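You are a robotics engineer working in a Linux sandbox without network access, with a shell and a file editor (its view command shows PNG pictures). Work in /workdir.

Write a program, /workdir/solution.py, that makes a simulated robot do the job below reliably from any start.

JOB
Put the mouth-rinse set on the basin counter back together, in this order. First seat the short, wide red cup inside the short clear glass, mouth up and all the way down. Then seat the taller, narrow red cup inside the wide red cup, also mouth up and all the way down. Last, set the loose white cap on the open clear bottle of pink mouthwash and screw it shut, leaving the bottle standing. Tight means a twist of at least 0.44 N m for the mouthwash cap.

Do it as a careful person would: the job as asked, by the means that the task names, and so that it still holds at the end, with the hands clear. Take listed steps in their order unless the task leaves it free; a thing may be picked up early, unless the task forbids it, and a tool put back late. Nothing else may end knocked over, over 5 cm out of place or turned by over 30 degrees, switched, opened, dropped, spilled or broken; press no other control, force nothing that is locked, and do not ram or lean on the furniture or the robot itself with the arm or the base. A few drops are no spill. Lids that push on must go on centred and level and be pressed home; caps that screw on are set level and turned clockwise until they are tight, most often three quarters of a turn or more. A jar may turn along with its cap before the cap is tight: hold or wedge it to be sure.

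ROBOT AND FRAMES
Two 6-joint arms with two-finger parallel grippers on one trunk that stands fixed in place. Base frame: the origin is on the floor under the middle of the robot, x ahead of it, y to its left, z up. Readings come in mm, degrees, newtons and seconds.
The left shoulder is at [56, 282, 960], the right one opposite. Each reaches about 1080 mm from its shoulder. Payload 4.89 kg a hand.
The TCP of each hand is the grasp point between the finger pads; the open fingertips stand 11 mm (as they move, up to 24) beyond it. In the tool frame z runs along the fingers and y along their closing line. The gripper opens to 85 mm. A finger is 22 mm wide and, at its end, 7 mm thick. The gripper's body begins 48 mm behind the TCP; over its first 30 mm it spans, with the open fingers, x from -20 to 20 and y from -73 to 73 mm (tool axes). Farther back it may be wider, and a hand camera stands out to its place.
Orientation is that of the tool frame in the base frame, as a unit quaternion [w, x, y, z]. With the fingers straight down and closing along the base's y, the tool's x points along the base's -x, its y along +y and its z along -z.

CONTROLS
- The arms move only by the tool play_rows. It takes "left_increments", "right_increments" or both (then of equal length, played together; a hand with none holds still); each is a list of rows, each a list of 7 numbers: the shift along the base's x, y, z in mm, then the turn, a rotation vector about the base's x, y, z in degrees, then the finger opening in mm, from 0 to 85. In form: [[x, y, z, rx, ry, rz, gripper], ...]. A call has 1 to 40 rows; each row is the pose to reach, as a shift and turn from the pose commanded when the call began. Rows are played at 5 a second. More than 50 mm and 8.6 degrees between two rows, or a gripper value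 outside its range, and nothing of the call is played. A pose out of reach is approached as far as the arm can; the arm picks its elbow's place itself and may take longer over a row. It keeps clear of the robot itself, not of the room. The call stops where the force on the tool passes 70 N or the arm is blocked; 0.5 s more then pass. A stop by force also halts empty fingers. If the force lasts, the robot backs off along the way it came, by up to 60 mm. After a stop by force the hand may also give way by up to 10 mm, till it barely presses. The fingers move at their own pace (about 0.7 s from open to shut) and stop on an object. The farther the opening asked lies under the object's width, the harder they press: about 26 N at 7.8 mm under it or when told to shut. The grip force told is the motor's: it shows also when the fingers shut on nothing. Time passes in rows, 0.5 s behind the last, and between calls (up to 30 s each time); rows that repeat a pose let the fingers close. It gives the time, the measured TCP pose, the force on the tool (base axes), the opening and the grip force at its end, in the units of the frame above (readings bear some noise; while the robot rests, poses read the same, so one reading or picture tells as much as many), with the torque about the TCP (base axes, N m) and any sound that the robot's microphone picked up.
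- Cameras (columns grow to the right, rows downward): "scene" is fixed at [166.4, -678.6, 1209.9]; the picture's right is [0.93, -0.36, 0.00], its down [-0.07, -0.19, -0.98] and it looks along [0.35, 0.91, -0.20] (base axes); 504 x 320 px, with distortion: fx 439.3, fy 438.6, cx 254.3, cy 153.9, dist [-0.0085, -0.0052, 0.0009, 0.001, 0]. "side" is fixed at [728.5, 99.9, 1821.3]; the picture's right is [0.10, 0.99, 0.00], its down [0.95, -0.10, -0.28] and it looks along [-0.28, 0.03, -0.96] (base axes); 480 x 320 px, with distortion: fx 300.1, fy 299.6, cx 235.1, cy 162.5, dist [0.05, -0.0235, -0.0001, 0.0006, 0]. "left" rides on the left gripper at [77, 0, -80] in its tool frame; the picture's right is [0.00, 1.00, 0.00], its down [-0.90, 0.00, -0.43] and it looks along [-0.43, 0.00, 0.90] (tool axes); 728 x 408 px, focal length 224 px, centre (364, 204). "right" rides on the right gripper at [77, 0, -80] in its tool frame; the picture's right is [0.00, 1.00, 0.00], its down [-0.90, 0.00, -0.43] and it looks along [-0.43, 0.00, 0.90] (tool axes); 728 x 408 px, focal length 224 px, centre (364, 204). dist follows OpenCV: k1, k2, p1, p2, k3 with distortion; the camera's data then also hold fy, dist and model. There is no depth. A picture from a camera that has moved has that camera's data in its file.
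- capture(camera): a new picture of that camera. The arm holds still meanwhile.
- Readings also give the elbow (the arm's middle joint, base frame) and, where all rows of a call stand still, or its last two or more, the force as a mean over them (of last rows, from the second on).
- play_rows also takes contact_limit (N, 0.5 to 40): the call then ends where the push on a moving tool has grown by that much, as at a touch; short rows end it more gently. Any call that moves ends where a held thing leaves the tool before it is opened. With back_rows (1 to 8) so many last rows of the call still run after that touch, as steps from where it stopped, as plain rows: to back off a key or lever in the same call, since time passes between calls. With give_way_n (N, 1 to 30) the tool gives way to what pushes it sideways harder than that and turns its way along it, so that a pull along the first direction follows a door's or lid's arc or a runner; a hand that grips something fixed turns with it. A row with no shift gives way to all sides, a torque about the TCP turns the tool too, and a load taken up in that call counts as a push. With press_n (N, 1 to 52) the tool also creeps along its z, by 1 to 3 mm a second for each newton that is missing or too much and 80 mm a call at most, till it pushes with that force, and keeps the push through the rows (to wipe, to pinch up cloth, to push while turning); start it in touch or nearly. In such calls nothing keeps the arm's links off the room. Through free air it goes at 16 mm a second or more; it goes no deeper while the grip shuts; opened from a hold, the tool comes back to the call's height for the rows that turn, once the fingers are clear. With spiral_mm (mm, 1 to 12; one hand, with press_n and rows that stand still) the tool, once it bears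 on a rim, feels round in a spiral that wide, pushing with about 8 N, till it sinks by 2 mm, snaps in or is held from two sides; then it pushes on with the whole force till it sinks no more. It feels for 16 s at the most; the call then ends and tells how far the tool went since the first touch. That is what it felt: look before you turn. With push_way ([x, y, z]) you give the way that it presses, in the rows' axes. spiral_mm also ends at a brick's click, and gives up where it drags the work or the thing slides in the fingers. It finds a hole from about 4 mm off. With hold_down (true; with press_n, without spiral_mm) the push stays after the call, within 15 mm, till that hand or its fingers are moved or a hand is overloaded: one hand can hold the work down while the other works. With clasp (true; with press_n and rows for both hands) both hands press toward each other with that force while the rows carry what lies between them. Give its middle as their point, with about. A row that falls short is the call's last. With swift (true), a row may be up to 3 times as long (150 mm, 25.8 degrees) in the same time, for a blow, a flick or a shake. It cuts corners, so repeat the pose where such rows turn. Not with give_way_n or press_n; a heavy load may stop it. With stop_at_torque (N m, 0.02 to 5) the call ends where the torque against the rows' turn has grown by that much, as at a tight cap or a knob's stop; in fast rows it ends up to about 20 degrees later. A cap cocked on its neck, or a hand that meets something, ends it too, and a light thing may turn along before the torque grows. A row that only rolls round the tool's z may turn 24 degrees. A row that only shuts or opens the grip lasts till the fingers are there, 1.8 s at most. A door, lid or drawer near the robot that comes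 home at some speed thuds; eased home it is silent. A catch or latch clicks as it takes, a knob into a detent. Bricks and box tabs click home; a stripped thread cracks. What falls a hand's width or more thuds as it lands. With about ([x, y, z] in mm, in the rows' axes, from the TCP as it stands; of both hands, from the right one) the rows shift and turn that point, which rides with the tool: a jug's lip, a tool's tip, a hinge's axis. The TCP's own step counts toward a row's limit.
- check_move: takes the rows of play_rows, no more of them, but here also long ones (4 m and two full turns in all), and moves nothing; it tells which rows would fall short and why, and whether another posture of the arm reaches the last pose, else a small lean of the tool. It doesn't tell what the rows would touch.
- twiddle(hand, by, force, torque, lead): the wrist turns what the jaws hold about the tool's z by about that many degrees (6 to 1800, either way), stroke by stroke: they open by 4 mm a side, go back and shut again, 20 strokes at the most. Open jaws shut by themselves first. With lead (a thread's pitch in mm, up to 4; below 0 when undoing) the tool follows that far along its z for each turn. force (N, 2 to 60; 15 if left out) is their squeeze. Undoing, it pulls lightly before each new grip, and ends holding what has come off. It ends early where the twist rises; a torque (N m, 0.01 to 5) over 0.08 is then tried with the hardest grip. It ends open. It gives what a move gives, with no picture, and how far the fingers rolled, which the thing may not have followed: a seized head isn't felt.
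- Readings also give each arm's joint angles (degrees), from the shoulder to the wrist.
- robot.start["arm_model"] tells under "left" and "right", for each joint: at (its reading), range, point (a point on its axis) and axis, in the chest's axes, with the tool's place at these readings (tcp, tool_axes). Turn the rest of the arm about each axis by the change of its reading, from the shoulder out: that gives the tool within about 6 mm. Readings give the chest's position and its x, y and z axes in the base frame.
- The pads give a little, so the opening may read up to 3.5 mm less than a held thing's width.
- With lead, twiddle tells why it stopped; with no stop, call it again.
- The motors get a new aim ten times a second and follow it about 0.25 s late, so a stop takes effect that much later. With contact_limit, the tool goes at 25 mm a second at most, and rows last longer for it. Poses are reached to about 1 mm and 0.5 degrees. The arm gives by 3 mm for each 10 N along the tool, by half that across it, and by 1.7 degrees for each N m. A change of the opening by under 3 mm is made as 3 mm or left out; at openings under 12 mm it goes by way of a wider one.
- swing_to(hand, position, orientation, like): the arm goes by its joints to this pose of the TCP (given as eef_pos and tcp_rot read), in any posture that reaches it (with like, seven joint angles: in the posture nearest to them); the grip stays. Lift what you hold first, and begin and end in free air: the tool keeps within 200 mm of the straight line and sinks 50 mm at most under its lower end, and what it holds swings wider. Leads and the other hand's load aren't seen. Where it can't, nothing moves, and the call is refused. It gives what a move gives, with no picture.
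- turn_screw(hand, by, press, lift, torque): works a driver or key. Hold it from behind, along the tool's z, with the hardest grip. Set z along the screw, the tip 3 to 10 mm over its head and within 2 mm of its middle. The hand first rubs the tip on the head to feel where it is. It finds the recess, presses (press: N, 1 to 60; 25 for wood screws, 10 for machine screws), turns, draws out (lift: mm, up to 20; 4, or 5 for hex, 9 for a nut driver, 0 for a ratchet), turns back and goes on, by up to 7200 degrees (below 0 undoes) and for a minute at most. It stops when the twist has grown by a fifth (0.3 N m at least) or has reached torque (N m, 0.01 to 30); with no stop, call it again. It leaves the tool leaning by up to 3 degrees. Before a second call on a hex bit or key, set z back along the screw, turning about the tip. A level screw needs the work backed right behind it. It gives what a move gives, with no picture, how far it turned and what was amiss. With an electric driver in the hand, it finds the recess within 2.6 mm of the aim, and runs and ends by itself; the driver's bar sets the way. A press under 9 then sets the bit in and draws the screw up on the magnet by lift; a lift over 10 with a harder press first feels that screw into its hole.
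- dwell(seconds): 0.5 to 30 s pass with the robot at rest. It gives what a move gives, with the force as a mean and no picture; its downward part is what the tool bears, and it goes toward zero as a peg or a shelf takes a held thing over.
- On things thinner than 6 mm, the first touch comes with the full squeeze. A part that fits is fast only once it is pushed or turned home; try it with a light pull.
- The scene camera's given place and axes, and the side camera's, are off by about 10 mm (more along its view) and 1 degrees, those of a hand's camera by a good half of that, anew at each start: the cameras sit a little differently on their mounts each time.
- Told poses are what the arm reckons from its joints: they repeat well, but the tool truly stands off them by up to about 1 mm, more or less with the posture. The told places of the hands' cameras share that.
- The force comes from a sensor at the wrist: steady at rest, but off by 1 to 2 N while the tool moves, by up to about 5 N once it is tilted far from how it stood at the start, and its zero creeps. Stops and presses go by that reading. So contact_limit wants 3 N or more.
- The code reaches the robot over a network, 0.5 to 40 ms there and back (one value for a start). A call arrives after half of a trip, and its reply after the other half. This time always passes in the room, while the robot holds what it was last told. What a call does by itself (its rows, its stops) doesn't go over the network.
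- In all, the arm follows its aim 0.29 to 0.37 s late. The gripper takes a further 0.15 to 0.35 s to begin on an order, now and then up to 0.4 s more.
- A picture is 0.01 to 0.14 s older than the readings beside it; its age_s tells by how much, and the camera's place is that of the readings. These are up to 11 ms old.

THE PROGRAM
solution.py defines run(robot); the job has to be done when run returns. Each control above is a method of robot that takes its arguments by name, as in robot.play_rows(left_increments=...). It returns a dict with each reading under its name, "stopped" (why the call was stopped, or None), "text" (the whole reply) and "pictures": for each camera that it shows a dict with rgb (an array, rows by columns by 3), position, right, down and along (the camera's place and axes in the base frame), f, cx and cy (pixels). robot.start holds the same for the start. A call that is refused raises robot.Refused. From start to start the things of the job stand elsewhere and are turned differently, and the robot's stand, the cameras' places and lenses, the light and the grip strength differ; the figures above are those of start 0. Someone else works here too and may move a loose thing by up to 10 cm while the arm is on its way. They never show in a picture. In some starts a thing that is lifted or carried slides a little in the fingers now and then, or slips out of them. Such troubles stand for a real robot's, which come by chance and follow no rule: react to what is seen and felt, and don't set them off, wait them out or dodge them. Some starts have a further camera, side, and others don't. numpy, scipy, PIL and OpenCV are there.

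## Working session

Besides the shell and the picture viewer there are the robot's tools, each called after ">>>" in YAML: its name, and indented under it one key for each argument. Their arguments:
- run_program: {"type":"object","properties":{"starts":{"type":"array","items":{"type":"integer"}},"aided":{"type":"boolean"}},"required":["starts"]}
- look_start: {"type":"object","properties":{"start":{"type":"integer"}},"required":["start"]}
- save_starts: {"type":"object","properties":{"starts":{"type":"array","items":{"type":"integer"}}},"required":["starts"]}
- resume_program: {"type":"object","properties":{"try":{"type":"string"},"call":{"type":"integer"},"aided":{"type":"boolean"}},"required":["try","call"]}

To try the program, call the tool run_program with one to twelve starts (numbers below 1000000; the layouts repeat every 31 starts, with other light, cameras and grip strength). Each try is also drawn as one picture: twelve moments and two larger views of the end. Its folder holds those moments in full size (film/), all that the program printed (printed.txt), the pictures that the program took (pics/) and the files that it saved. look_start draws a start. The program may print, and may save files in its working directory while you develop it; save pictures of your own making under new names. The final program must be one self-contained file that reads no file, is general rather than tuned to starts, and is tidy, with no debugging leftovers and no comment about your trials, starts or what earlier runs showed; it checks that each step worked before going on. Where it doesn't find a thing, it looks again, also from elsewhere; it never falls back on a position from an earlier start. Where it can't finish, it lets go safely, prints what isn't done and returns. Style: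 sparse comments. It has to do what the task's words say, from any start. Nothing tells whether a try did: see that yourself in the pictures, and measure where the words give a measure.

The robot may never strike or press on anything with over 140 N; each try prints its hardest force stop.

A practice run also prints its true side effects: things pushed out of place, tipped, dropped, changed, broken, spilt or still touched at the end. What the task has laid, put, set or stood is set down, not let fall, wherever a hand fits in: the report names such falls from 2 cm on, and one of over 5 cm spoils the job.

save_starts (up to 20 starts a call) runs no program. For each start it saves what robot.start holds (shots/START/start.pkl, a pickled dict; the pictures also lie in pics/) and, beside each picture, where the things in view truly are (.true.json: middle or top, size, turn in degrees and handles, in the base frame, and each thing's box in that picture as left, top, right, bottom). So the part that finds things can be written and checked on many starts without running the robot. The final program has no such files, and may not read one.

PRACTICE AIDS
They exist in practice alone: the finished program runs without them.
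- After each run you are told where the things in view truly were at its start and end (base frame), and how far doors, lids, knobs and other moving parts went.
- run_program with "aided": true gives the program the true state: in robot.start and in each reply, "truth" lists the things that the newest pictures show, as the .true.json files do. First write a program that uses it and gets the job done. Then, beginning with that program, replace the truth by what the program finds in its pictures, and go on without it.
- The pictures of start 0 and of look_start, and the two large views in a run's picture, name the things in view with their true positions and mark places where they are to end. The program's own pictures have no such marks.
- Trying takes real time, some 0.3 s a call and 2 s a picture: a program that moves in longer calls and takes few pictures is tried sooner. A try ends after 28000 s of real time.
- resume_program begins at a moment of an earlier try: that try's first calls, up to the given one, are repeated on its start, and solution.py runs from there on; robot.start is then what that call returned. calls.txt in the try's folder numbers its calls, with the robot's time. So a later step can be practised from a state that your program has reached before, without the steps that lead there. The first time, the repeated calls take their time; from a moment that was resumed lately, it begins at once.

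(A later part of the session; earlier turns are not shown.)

```bash
cd /workdir && ls && wc -l see.py act.py dev.py && cat act.py
```

```text
__pycache__
act.py
act_v1.py
base.py
build.sh
cal.pkl
cal.py
dev.py
e1.py
e10.py
e11.py
e2.py
e3.py
e4.py
e5.py
e6.py
e7.py
e8.py
e9.py
final.py
inhand.pkl
kin.py
lib_truth.py
mk_cal.py
mk_cal2.py
mont.py
off.py
pics
rep.sh
runs
see.py
see_v1.py
shots
show.py
solution.py
start0
t1.py
t10.py
t11.py
t2.py
t3.py
t4.py
t5.py
t6.py
t7.py
t8.py
t9.py
v
vis.py
  295 see.py
  698 act.py
   63 dev.py
 1056 total


def calibrate(views):
    """The camera's offset on its mount, from features that several pictures share."""
    features = []
    for view in views:
        grey = cv2.createCLAHE(2.0, (6, 4)).apply(cv2.cvtColor(view.rgb, cv2.COLOR_RGB2GRAY))
        points, codes = cv2.SIFT_create(1500, contrastThreshold=0.02).detectAndCompute(grey, np.uint8(view.clear))
        rays = np.c_[(np.array([p.pt for p in points]) - view.middle) / view.f, np.ones(len(points))]
        features.append((rays, np.sqrt(codes / codes.sum(1, keepdims=True))))
    pairs = [(i, j, features[i][0][a.queryIdx], features[j][0][a.trainIdx])
             for i, j in itertools.combinations(range(len(views)), 2)
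             for a, b in cv2.BFMatcher().knnMatch(features[i][1], features[j][1], 2) if a.distance < 0.8 * b.distance]
    first, second, ray_a, ray_b = map(np.array, zip(*pairs))

    def misses(mount):
        for view in views:
            view.correct(mount)
        origins, axes = np.array([v.origin for v in views]), np.array([v.axes for v in views])
        a, b = np.einsum('nij,nj->ni', axes[first], ray_a), np.einsum('nij,nj->ni', axes[second], ray_b)
        base = origins[second] - origins[first]
        lines = [np.einsum('nji,nj->ni', axes[k], np.cross(base, ray))[:, :2] for k, ray in ((first, b), (second, a))]
        return views[0].f * (a * np.cross(base, b)).sum(1) / (np.linalg.norm(np.hstack(lines), axis=1) + 1e-9)

    mount = np.zeros(6)
    likely = abs(misses(mount)) < 10
    for scale in (3, 1, 0.5):
        mount = least_squares(lambda m: np.r_[misses(m)[likely], m[:3] / 15, m[3:] / 1.5], mount, loss='cauchy', f_scale=scale).x
    misses(mount)
    return mount


DOWN = np.diag([-1.0, 1.0, -1.0])
AHEAD = np.array([1.0, 0.0, 0.0])
CAMERA, CAMERA_AXIS = np.array([77, 0, -80]), np.array([-0.43, 0, 0.9])
# Balls (x, y, z, radius) in the tool frame: the gripper's body, its camera, and the box opposite the camera.
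HAND_BALLS = [(0, 0, -88, 38), (0, 0, -135, 42), (85, 0, -108, 30), (-44, 0, -114, 28)]
PARKED = np.array([400, 380, 1240])
LEVEL_WRIST = np.array([-8, -12, 0, 113, 11, -74, 0])
# Shift ahead, yaw, pitch and distance of each view of a sweep.
SWEEP = [(0, 0, 0, 400), (-20, 40, 25, 350), (0, 85, 5, 390), (60, 40, -20, 430),
         (40, 0, 30, 370), (60, -40, -20, 430), (0, -85, 5, 390), (-60, -40, 25, 350)]
SWEEP_CENTRES = np.array([(560, -10, 820), (540, 150, 820), (580, -150, 820)])
THINGS = (WIDE, TALL, CAP, GLASS, BOTTLE)
STANDING, IN_HAND = {CAP: CAP_TOP}, {CAP: CAP_IN_HAND}
# The opening that holds a cup from inside, and how high its foot stands once it is nested.
SPREAD, FLOOR = {WIDE: 31, TALL: 19}, {WIDE: 5, TALL: 9}
CAP_ON_THREAD, LEAD = 207, 3
TIGHT, TIGHT_ENOUGH = 0.58, 0.48


class Unfinished(Exception):
    pass


class Mishap(Exception):
    pass


def facing(yaw, pitch=0):
    """The tool pointing down; a negative pitch leans the wrist toward the camera's side."""
    return spin(UP * yaw) @ spin([0, pitch, 0]) @ DOWN


def heading(v):
    return float(np.degrees(np.arctan2(v[1], v[0])))


def apart(a, b):
    return float(np.linalg.norm((a - b)[:2]))


def surest(poses):
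    return max(poses, key=lambda pose: pose.score, default=Pose(np.zeros(3)))


class Hand:
    def __init__(self, robot, readings, side):
        self.robot, self.readings, self.side = robot, readings, side
        self.model = robot.start['arm_model'][side]
        self.grip, self.mount = 85.0, np.zeros(6)
        self.load, self.inner = None, None

    def read(self, name):
        return np.array(self.readings[f'{self.side}_{name}'], float)

    @property
    def pos(self):
        return self.read('eef_pos')

    @property
    def rot(self):
        return Rotation.from_quat(np.roll(self.read('tcp_rot'), -1)).as_matrix()

    @property
    def opening(self):
        return float(self.read('opening'))

    def forward(self, joints):
        rot, shift, points = np.eye(3), np.array(self.readings['chest position'], float), []
        turns = spin(np.array(self.model['axis']) * (joints - np.array(self.model['at']))[:, None])
        for point, turn in zip(np.array(self.model['point']), turns):
            points.append(rot @ point + shift)
            shift, rot = rot @ (point - turn @ point) + shift, rot @ turn
        return rot @ self.model['tcp'] + shift, rot @ np.array(self.model['tool_axes']).T, np.array(points)

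    def bearing(self, pos):
        return heading(pos - np.array(self.model['point'][0]))

    def wrist(self, pos, rot):
        """Points along the forearm and wrist at a pose, or None if it is out of easy reach."""
        def miss(joints):
            there, turned, _ = self.forward(joints)
            return np.r_[there - pos, 200 * Rotation.from_matrix(turned @ rot.T).as_rotvec(), joints[2]]

        swing = self.bearing(pos) - 10
        roll = (swing - heading(rot[:, 1]) + 270) % 360 - 180
        fit = least_squares(miss, [swing, 25, 0, 80, 105, 90, roll], method='lm', max_nfev=160)
        if fit.cost > 0.5 or not 14 < fit.x[3] < 155 or not 20 < fit.x[5] < 160 or abs(fit.x[6]) > 165:
            return None
        points = self.forward(fit.x)[2]
        return np.array([0.7 * points[4] + 0.3 * points[3], 1.3 * points[4] - 0.3 * points[5], points[4], points[5], points[6]])

    def play(self, rows, **options):
        rows = [[*map(float, row), float(self.grip)] for row in rows]
        self.readings.update(self.robot.play_rows(**{f'{self.side}_increments': rows}, **options))
        stopped = self.readings['stopped']
        if self.load and stopped and 'left the tool' in stopped:
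            self.load = None
            raise Mishap('the thing in the hand slipped out')
        return stopped

    def move(self, pos, rot=None, step=40, rest=1, **options):
        turn = Rotation.from_matrix((self.rot if rot is None else rot) @ self.rot.T).as_rotvec(degrees=True)
        whole = np.r_[pos - self.pos, turn]
        count = int(np.clip(max(np.linalg.norm(whole[:3]) / step, np.linalg.norm(turn) / 8) + 1, 1, 38))
        return self.play([whole * min(k / count, 1) for k in range(1, count + rest + 1)], **options)

    def go(self, pos, rot=None, step=40, rest=1):
        if self.move(pos, rot, step, rest) and self.move(pos, rot, step, rest, contact_limit=8):
            raise Mishap('the way is blocked')

    def feel(self, pos, step=3):
        """Moves slowly toward a place; true if it touched something on the way."""
        return bool(self.move(pos, step=step, contact_limit=4))

    def fingers(self, opening):
        self.grip = opening
        self.play([np.zeros(6)] * 4)

    def twist(self, degrees, rate, **options):
        count = int(np.ceil(degrees / rate))
        return self.play([np.r_[0, 0, 0, -UP * degrees * k / count] for k in range(1, count + 1)], **options)

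    def swing(self, joints):
        """Changes the wrist's posture in legs short enough for swing_to."""
        start = self.read('joint angles')
        for part in (0.25, 0.5, 0.75, 1):
            like = start + (joints - start) * part
            pos, rot, _ = self.forward(like)
            self.readings.update(self.robot.swing_to(hand=self.side, position=pos.tolist(), like=like.tolist(),
                                                     orientation=np.roll(Rotation.from_matrix(rot).as_quat(), 1).tolist()))

    def take(self, shape, pose):
        self.load, self.inner = shape, Pose((pose.centre - self.pos) @ self.rot, self.rot.T @ pose.rot)

    def carried(self):
        return Pose(self.pos + self.rot @ self.inner.centre, self.rot @ self.inner.rot)

    def release(self):
        from_inside = self.grip == SPREAD.get(self.load)
        self.load = None
        self.fingers(0 if from_inside else min(85, self.opening + 21))

    def look(self):
        picture = self.robot.capture(camera=self.side)['pictures'][self.side]
        return View(picture, self.pos, self.rot, self.opening, self.mount)


class Job:
    def __init__(self, robot):
        readings = dict(robot.start)
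        self.left, self.right = Hand(robot, readings, 'left'), Hand(robot, readings, 'right')
        self.things, self.spots = {}, []
        self.level, self.load_seen, self.holding_bottle = None, None, False

    def standing(self, shape, place, floor=0):
        return np.array([place[0], place[1], self.level + floor + shape.height / 2])

    # Moving about

    def risk(self, hand, pos, rot, opening, spare=None, back=np.inf):
        """How far the hand would intrude on the counter, the known things and the crowded row by the wall."""
        wrist = hand.wrist(pos, rot)
        if wrist is None:
            return np.inf
        half = opening / 2
        pairs = [(half + 4, 4, 9), (half + 6, -18, 12), (half + 16, -42, 18), (half / 2 + 32, -68, 20)]
        balls = np.array([(0, s * y, z, r) for y, z, r in pairs for s in (-1, 1)] + HAND_BALLS)
        centres = np.vstack([pos + balls[:, :3] @ rot.T, wrist]) - UP * self.level
        radii = np.r_[balls[:, 3], [46] * len(wrist)]
        back = min(back, self.things[BOTTLE].centre[0] + 20)
        gaps = [np.maximum(back - centres[:, 0], centres[:, 2] - 220) - radii,
                (centres[:, 2] - radii)[6 if pos[2] > self.level else len(balls):]]
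        for shape, pose in self.things.items():
            if shape is not spare:
                slim = shape.radius * shape.stretch[0]
                for side in {slim - shape.radius, shape.radius - slim}:
                    beside = np.linalg.norm((centres - pose.centre - side * pose.rot[:, 1])[:, :2], axis=1) - slim
                    above = centres[:, 2] - (pose.centre[2] + shape.height / 2 - self.level)
                    gaps.append(np.hypot(beside.clip(0), above.clip(0)) + np.maximum(beside, above).clip(None, 0) - radii)
        return float(((10 - np.concatenate(gaps)).clip(0) ** 2).sum() / 10)

    def safest(self, options, opening, **context):
        """The best of (penalty, hand, position, orientation, ...) options."""
        chosen, least = None, np.inf
        for option in sorted(options, key=lambda o: o[0]):
            if option[0] < least:
                cost = option[0] + self.risk(*option[1:4], opening, **context)
                if cost < least:
                    chosen, least = option[1:], cost
        if chosen is None:
            raise Mishap('the place is out of reach')
        return chosen

    def travel(self, hand, pos, rot):
        """Goes above the small things and in front of the tall ones."""
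        start = hand.pos
        height = self.level + 115 + (hand.load.height - 20 if hand.load else 0)
        if start[2] < height - 10 and (apart(start, pos) > 12 or angle(hand.rot[:, 1], rot[:, 1]) > 20):
            way_out = -hand.rot[:, 2] if hand.rot[2, 2] < -0.8 else UP
            start = start + way_out * (height - start[2]) / way_out[2]
            hand.go(start, rest=0)
        end = np.r_[pos[:2], max(pos[2], min(height, start[2]))]
        lane = self.things[BOTTLE].centre[0] - 110
        if min(start[2], end[2]) < self.level + 260 and max(start[0], end[0]) > lane and np.linalg.norm(start - end) > 60:
            if start[0] > lane:
                hand.go(np.r_[lane, start[1:]], rest=0)
            self.turn_to(hand, np.r_[min(end[0], lane), end[1:]], rot, rest=0)
        self.turn_to(hand, end, rot, rest=2)
        if end[2] > pos[2] + 1:
            hand.go(pos, rot, step=25, rest=2)

    @staticmethod
    def turn_to(hand, pos, rot, rest):
        if angle(hand.rot[:, 1], rot[:, 1]) > 100:
            hand.go((hand.pos + pos) / 2, facing(hand.bearing(pos) - 10), rest=0)
        hand.go(pos, rot, rest=rest)

    # Finding things

    def sweep(self, centre):
        views = []
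        for ahead, yaw, pitch, distance in SWEEP:
            rot = facing(yaw, pitch)
            self.right.move(centre + ahead * AHEAD - rot @ (CAMERA + distance * CAMERA_AXIS), rot, rest=2)
            views.append(self.right.look())
        return views

    def views_of(self, point, distance, angles):
        views = []
        for yaw, pitch in angles:
            rot = facing(yaw, pitch)
            for away in distance + np.arange(0, 220, 20):
                pos = point - rot @ (CAMERA + away * CAMERA_AXIS)
                if pos[2] > self.level + 110 and self.risk(self.right, pos, rot, self.right.grip) < 3:
                    self.travel(self.right, pos, rot)
                    views.append(self.right.look())
                    break
        return views or [self.right.look()]

    @staticmethod
    def places(heights, near=None):
        if near is None:
            return grid(np.arange(240, 921, 5), np.arange(-320, 521, 5), heights)
        return grid(near[0] + np.arange(-150, 151, 4), near[1] + np.arange(-150, 151, 4), heights)

    def match(self, shape, views, near=None, fallen=False):
        """The best match for a thing that stands on the counter or, if it may have fallen, lies there or in the basin."""
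        heights = self.level + np.array((40, 80, 120) if shape is BOTTLE else (shape.height / 2,))
        if fallen:
            poses = [shape.rest_on(views, guess, self.level) for guess in shape.guesses(views, self.places(heights + 3, near), 3)]
            sunk = [shape.orient(views, guess) for guess in shape.guesses(views, self.places(self.level + np.arange(-140, 1, 10), near), 2)]
            poses += [pose for pose in sunk if pose.centre[2] < self.level + 8]
        else:
            poses = [STANDING.get(shape, shape).refine(views, Pose(self.standing(shape, guess)), (5, 5, 0), (0, 0, 12 * (shape is BOTTLE)))
                     for guess in shape.guesses(views, self.places(heights, near), 5)]
        others = [pose for other, pose in self.things.items() if other is not shape]
        return surest(pose for pose in poses if all(apart(pose.centre, other.centre) > 25 for other in others))

    def survey(self):
        self.left.go(PARKED, DOWN)
        views = []
        for centre in SWEEP_CENTRES:
            views += self.sweep(centre)
            self.right.mount = calibrate(views)
            feet = []
            for cup in (WIDE, TALL):
                guesses = cup.guesses(views, self.places(centre[2] + np.arange(-60, 121, 15)), 3)
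                poses = [cup.refine(views, cup.refine(views, Pose(guess), (6, 6, 12)), (2, 2, 3)) for guess in guesses]
                feet += [pose.centre[2] - cup.height / 2 for pose in poses if pose.score > cup.enough + 0.14]
            if feet:
                self.level, self.things = float(np.median(feet)), {}
                for shape in THINGS:
< truncated lines 359-430 >
...[shape])
        hand.inner.centre[1] = 0
        self.load_seen, _ = self.see_load(hand.inner)
        hand.go(hand.pos + 40 * UP, step=15, rest=2)

    def follow_load(self):
        """Allows for a slide in the fingers since the last look."""
        hand, before = self.right, self.load_seen
        now, gain = self.see_load(before)
        if gain > 0.07:
            slid = turn_onto(before.axis, now.axis) if angle(before.axis, now.axis) > 4 else np.eye(3)
            hand.inner, self.load_seen = Pose(hand.inner.centre + now.centre - before.centre, slid @ hand.inner.rot), now

    def placing(self, seat, rot):
        """The hand's pose near an orientation that brings its load upright onto a seat."""
        inner = self.right.inner
        rot = turn_onto(rot @ inner.axis, UP) @ rot
        return seat - rot @ inner.centre, rot

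    def stand_up(self, shape):
        """Takes a fallen thing by its sides and sets it on a free spot, turned toward upright."""
        pose = self.things[shape]
        sunk = pose.centre[2] < self.level + 8
        opening = min(85, 2 * shape.radius + 20)
        options = []
        for hand, lean, side, way in itertools.product((self.right, self.left), (0, 15, 30), range(0, 360, 45), (-1, 1)):
            along = spin(UP * side) @ spin([0, lean, 0]) @ -UP
            across = way * unit(np.cross(along, pose.axis + 0.02 * spin(UP * side) @ AHEAD))
            rot = np.c_[np.cross(across, along), across, along]
            tips = [(x, y, tip_length(2 * shape.radius)) for x in (-11, 11) for y in (-opening / 2 - 7, opening / 2 + 7)]
            lift = max(2, -(tips @ rot[2]).min() - shape.radius + 3)
            _, awkward = self.righting(rot.T @ pose.axis)
            penalty = awkward / 3 + lift + 60 * abs(across[2]) * (not sunk) + 5 * (hand is self.left)
            options.append((penalty, hand, pose.centre - lift * along, rot))
        hand, pos, rot = self.safest(options, opening, spare=shape, back=pose.centre[0] + 40 if sunk else np.inf)
        if hand is self.left:
            self.travel(self.right, PARKED * [1, -0.7, 0.9], DOWN)
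        try:
            hand.grip = opening
            self.travel(hand, pos - rot[:, 2] * (self.level + 120 - pos[2]) / -rot[2, 2], rot)
            hand.go(pos - 55 * rot[:, 2], rot, step=25)
            if hand.feel(pos, step=5):
                hand.go(hand.pos - 4 * rot[:, 2])
            hand.fingers(0 if shape is CAP else shape.r.sum() - 1)
            if hand.opening < 25:
                raise Mishap(f'the fingers missed the {shape.name}')
            hand.take(shape, pose)
            self.put_down(hand)
        finally:
            if hand is self.left:
                self.travel(hand, PARKED, DOWN)
        if not self.inspect(shape, self.things[shape].centre):
            raise Mishap(f'the {shape.name} rolled away')

    @staticmethod
    def righting(axis):
        """The pitch at which to set down a thing with this axis in the tool frame, and how far that is from standing it up."""
        needed = np.degrees(np.arctan2(axis[0], -axis[2]))
        ways = []
        for lacking in (0, 90, -90):
            pitch = np.clip(needed - lacking, -30, 62)
            ways.append((pitch, 2 * abs(needed - lacking - pitch) + 105 * (lacking != 0)))
        return min(ways, key=lambda way: way[1])

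    def put_down(self, hand):
        shape, (pitch, _) = hand.load, self.righting(hand.inner.axis)
        options = []
        for rank, spot in enumerate(self.spots):
            crowd = sum(max(0, other.radius + 55 - apart(spot, pose.centre)) for other, pose in self.things.items() if other is not shape)
            for turn in range(-60, 61, 20):
                rot = facing(hand.bearing(spot) + turn, pitch)
                options.append((10 * rank + 3 * crowd + abs(turn) / 10, hand, self.standing(shape, spot) - rot @ hand.inner.centre, rot))
        _, pos, rot = self.safest(options, hand.opening + 20, spare=shape)
        self.travel(hand, pos + 35 * UP, rot)
        hand.feel(pos - 25 * UP, step=2)
        self.things[shape] = hand.carried()
        hand.release()
        hand.go(hand.pos + 100 * UP, step=25)

    def attempt(self, shape, place, placed):
        """Places a loose thing; after a mishap, finds it, stands it up and begins anew."""
        for retry in range(10):
            try:
                if self.right.load:
                    self.put_down(self.right)
                if retry:
                    if placed(shape):
                        return
                    self.find(shape)
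                for _ in range(5):
                    if self.things[shape].tilt < 20 and self.things[shape].centre[2] > self.level + 8:
                        place(shape)
                        if placed(shape):
                            return
                        raise Mishap(f'the {shape.name} does not sit right')
                    self.stand_up(shape)
            except Mishap as mishap:
                print(f'Looking again, since {mishap}.')
        raise Unfinished(f'the {shape.name} could not be put in its place')

    # The cups

    def cup_seat(self, cup):
        return self.standing(cup, self.things[GLASS].centre, FLOOR[cup])

    def nest(self, cup):
        hand = self.right
        stances = [(abs(yaw) / 10 - pitch, yaw, pitch) for yaw in range(-75, 76, 15) for pitch in (0, -8, -15)]
        self.reach_for(cup, cup.height / 2 + 4, 0, stances)
        self.pick_up(cup, SPREAD[cup])
        turned = {yaw: spin(UP * (yaw + 90 - heading(hand.rot[:, 1]))) @ hand.rot for yaw in range(-90, 91, 15)}
        _, pos, rot = self.safest([(abs(yaw) / 10, hand, *self.placing(self.cup_seat(cup), rot)) for yaw, rot in turned.items()], SPREAD[cup], spare=cup)
        clear = GLASS.height + 10 - FLOOR[cup]
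        # From one side, the camera sees the glass past the cup.
        asides = [(apart(hand.pos, pos + way) / 30, hand, pos + way + (clear + 35) * UP, rot) for way in (75 * rot[:, 1], -75 * rot[:, 1])]
        aside = self.safest(asides, SPREAD[cup], spare=cup)
        for _ in range(3):
            self.travel(*aside)
            self.look_again(GLASS)
            pos, rot = self.placing(self.cup_seat(cup), rot)
            hand.go(pos + (clear + 20) * UP, rot, step=25, rest=2)
            self.follow_load()
            pos, rot = self.placing(self.cup_seat(cup), rot)
            hand.go(pos + clear * UP, rot, step=15)
            hand.feel(pos - 12 * UP, step=2.5)
            if hand.pos[2] < pos[2] + 9:
                self.things[cup] = hand.carried()
                hand.release()
                hand.go(hand.pos - 45 * rot[:, 2], step=10)
                return
            hand.go(pos + (clear + 20) * UP, step=15)
        raise Mishap(f'the {cup.name} does not go in')

    def seated(self, cup):
        """Looks whether the cup's rim stands within the glass, as low as the floor under it allows."""
        for _ in range(2):
            seat = self.cup_seat(cup)
            views = self.views_of(seat + UP * cup.height / 2, 215, [(0, -15), (65, -10), (-55, -10)])
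            glass = GLASS.search(views, [self.things[GLASS]], (9, 9, 0), 3, (2, 2, 0))
            rim = RIMS[cup].search(views, [Pose(seat)], (12, 12, 12), 4, (2, 2, 2))
            if glass.score > 0.8 * GLASS.enough:
                self.things[GLASS] = glass
                break
            self.find(GLASS)
        if rim.score < RIMS[cup].enough or abs(rim.centre[2] - seat[2]) > 5 or apart(rim.centre, glass.centre) > 16:
            return False
        self.things.pop(cup, None)
        return True

    # The cap

    def measure_bottle(self):
        self.right.grip = 70
        for _ in range(3):
            old = self.things[BOTTLE]
            views = self.views_of(old.centre + 65 * UP, 190, [(-60, -8), (-25, -15), (15, -15), (60, -10)])
            body = BOTTLE.search(views, [old], (9, 9, 0), 3, (2, 2, 1), (0, 0, 6))
            neck = NECK.refine(views, body, (2, 2, 1))
            if len(views) > 1 and max(body.score, neck.score) > BOTTLE.enough:
                self.things[BOTTLE] = neck
                return
            self.find(BOTTLE)
        raise Unfinished('the bottle cannot be made out')

    def cap_seat(self):
        return np.r_[self.things[BOTTLE].centre[:2], self.level + CAP_ON_THREAD]

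    def cap_stance(self):
        """The yaw and the least lean with which the hand reaches the cap on the bottle through a whole stroke."""
        over = self.cap_seat() + 32 * UP
        yaw = self.right.bearing(over) - 10
        for pitch in (0, -5, -10, -15, -20):
            if all(self.right.wrist(over, facing(yaw + turn, pitch)) is not None for turn in (-45, 45)):
                return yaw, pitch
        raise Unfinished('the bottle is out of reach')

    def set_cap(self, cap):
        hand = self.right
        self.measure_bottle()
        yaw, pitch = self.cap_stance()
        self.reach_for(cap, 7, 66, [(abs(turn - 15) / 10, turn, pitch) for turn in range(-75, 91, 15)])
        self.pick_up(cap, 0)
        pos, rot = self.placing(self.cap_seat(), facing(yaw + 20, pitch))
        before = pos + 95 * unit((hand.pos - pos) * [1, 1, 0])
        self.travel(hand, np.r_[before[:2], self.level + 135], rot)
        hand.go(before + 34 * UP, rot, rest=2)
        self.follow_load()
        for shift in [np.zeros(3)] * 2 + [spin(UP * way) @ AHEAD * 2.5 for way in (0, 180, 90, 270)]:
            seat = self.cap_seat() + shift
            hand.go(*self.placing(seat + 22 * UP, rot), step=25, rest=2)
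            self.follow_load()
            pos, rot = self.placing(seat, rot)
            hand.go(pos + 16 * UP, rot, rest=2)
            hand.feel(pos - 12 * UP, step=1.5)
            if abs(hand.pos[2] - pos[2]) > 3:
                self.follow_load()
            if hand.carried().centre[2] < seat[2] + 5:
                hand.release()
                hand.go(hand.pos + 50 * UP - 25 * spin(UP * yaw) @ AHEAD, facing(yaw, -12), step=15)
                return
            hand.go(hand.pos + 12 * UP, step=5)
        raise Mishap('the cap does not go onto the neck')

    def capped(self, cap=CAP):
        """Looks whether the cap sits level on the neck."""
        seat = self.cap_seat()
        self.right.grip = 70
        views = self.views_of(seat, 150, [(-45, -10), (0, -15), (55, -10)])
        top = CAP_TOP.search(views, [Pose(seat)], (16, 16, 12), 4, (2, 2, 2))
        pose = cap.refine(views, top, (1, 1, 1), (3, 3, 0))
        if top.score < 0.8 * CAP_TOP.enough or abs(pose.centre[2] - seat[2]) > 12 or pose.tilt > 10:
            return False
        self.things[cap] = pose
        self.things[BOTTLE].centre[:2] = pose.centre[:2]
        return True

    def hold_bottle(self):
        """The left hand takes the bottle across its width, sloping so that it passes over the cups."""
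        hand = self.left
        hand.swing(LEVEL_WRIST)
        for _ in range(3):
            bottle = self.things[BOTTLE]
            rot = spin(UP * (heading(bottle.rot[:, 0]) - 5)) @ spin([0, 14, 0]) @ np.array([[0, 0, 1], [0, -1, 0], [1, 0, 0]])
            pos = np.r_[bottle.centre[:2], self.level + 127] + 7 * rot[:, 2]
            hand.grip = 85
            hand.go(pos - 130 * rot[:, 2] + 90 * UP, rot)
            hand.go(pos - 70 * rot[:, 2], rot, step=25, rest=2)
            self.holding_bottle = True
            if not hand.feel(pos, step=5) or np.linalg.norm(hand.pos - pos) < 6:
                hand.fingers(0)
                if hand.opening > 68:
                    return
            self.free_bottle()
            self.measure_bottle()
        raise Unfinished('the bottle cannot be held')

    def free_bottle(self):
        hand = self.left
        hand.fingers(85)
        hand.go(hand.pos - 110 * hand.rot[:, 2], step=20)
        hand.go(hand.pos + 110 * UP)
        hand.go(*hand.forward(LEVEL_WRIST)[:2])
        self.holding_bottle = False

    def tighten(self):
        """Turns the cap stroke by stroke, and returns the twist that it took."""
        hand = self.right
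        if not self.capped():
            raise Unfinished('the cap is not on the neck')
        yaw, pitch = self.cap_stance()
        pos, rot = self.cap_seat() + 7 * UP, facing(yaw + 45, pitch)
        hand.grip = 60
        hand.go(pos + 45 * UP - 12 * spin(UP * yaw) @ AHEAD, facing(yaw + 45, pitch - 5))
        hand.go(pos + 28 * UP, rot, step=10)
        hand.feel(pos, step=5)
        twist = 0
        for _ in range(8):
            hand.fingers(0)
            if hand.opening < 30 or self.left.opening < 60:
                raise Unfinished('the cap or the bottle is not held')
            zero = hand.read('torque')[2]
            if hand.twist(90, 4, press_n=5, push_way=[0, 0, -1], stop_at_torque=0.25):
                for _ in range(10):
                    hand.twist(3, 1.5)
                    twist = max(twist, hand.read('torque')[2] - zero)
                    if twist > TIGHT:
                        break
                if twist > TIGHT_ENOUGH:
                    return twist
            hand.fingers(56)
            hand.go(pos, rot, rest=2)
        raise Unfinished('the cap does not get tight')

    def withdraw(self):
        """Sets down what is held and takes both hands away."""
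        hand = self.right
        for carrier in (hand, self.left):
            if carrier.load:
                self.put_down(carrier)
        if self.holding_bottle:
            hand.fingers(62)
            hand.go(hand.pos + 22 * UP, step=10, rest=0)
            hand.go(hand.pos + [-30, -10, 28], step=15, rest=0)
            hand.go(hand.pos + [-130, -130, 60], facing(0))
            self.free_bottle()

    def shut_bottle(self):
        self.attempt(CAP, self.set_cap, self.capped)
        self.hold_bottle()
        twist = self.tighten()
        self.withdraw()
        if not self.capped():
            raise Unfinished('the cap is not on the bottle')
        print(f'The cap is shut with {twist:.2f} N m.')

    def check_cups(self):
        if not self.seated(TALL):
            raise Unfinished('the cups are no longer seated')

    def rest(self):
        self.withdraw()
        if BOTTLE in self.things:
            self.travel(self.right, PARKED * [1.1, -0.4, 0.9], DOWN)


def run(robot):
    job = Job(robot)
    steps = {'find the things': job.survey,
             'seat the wide cup': lambda: job.attempt(WIDE, job.nest, job.seated),
             'seat the tall cup': lambda: job.attempt(TALL, job.nest, job.seated),
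             'shut the bottle': job.shut_bottle,
             'check the cups': job.check_cups}
    troubles = (Unfinished, Mishap, robot.Refused)
    try:
        for name in list(steps):
            steps[name]()
            del steps[name]
    except troubles as trouble:
        print(f'Stopped, since {trouble}. Not done: {", ".join(steps)}.')
    try:
        job.rest()
    except troubles as trouble:
        print(f'The hands are not quite clear, since {trouble}.')
```

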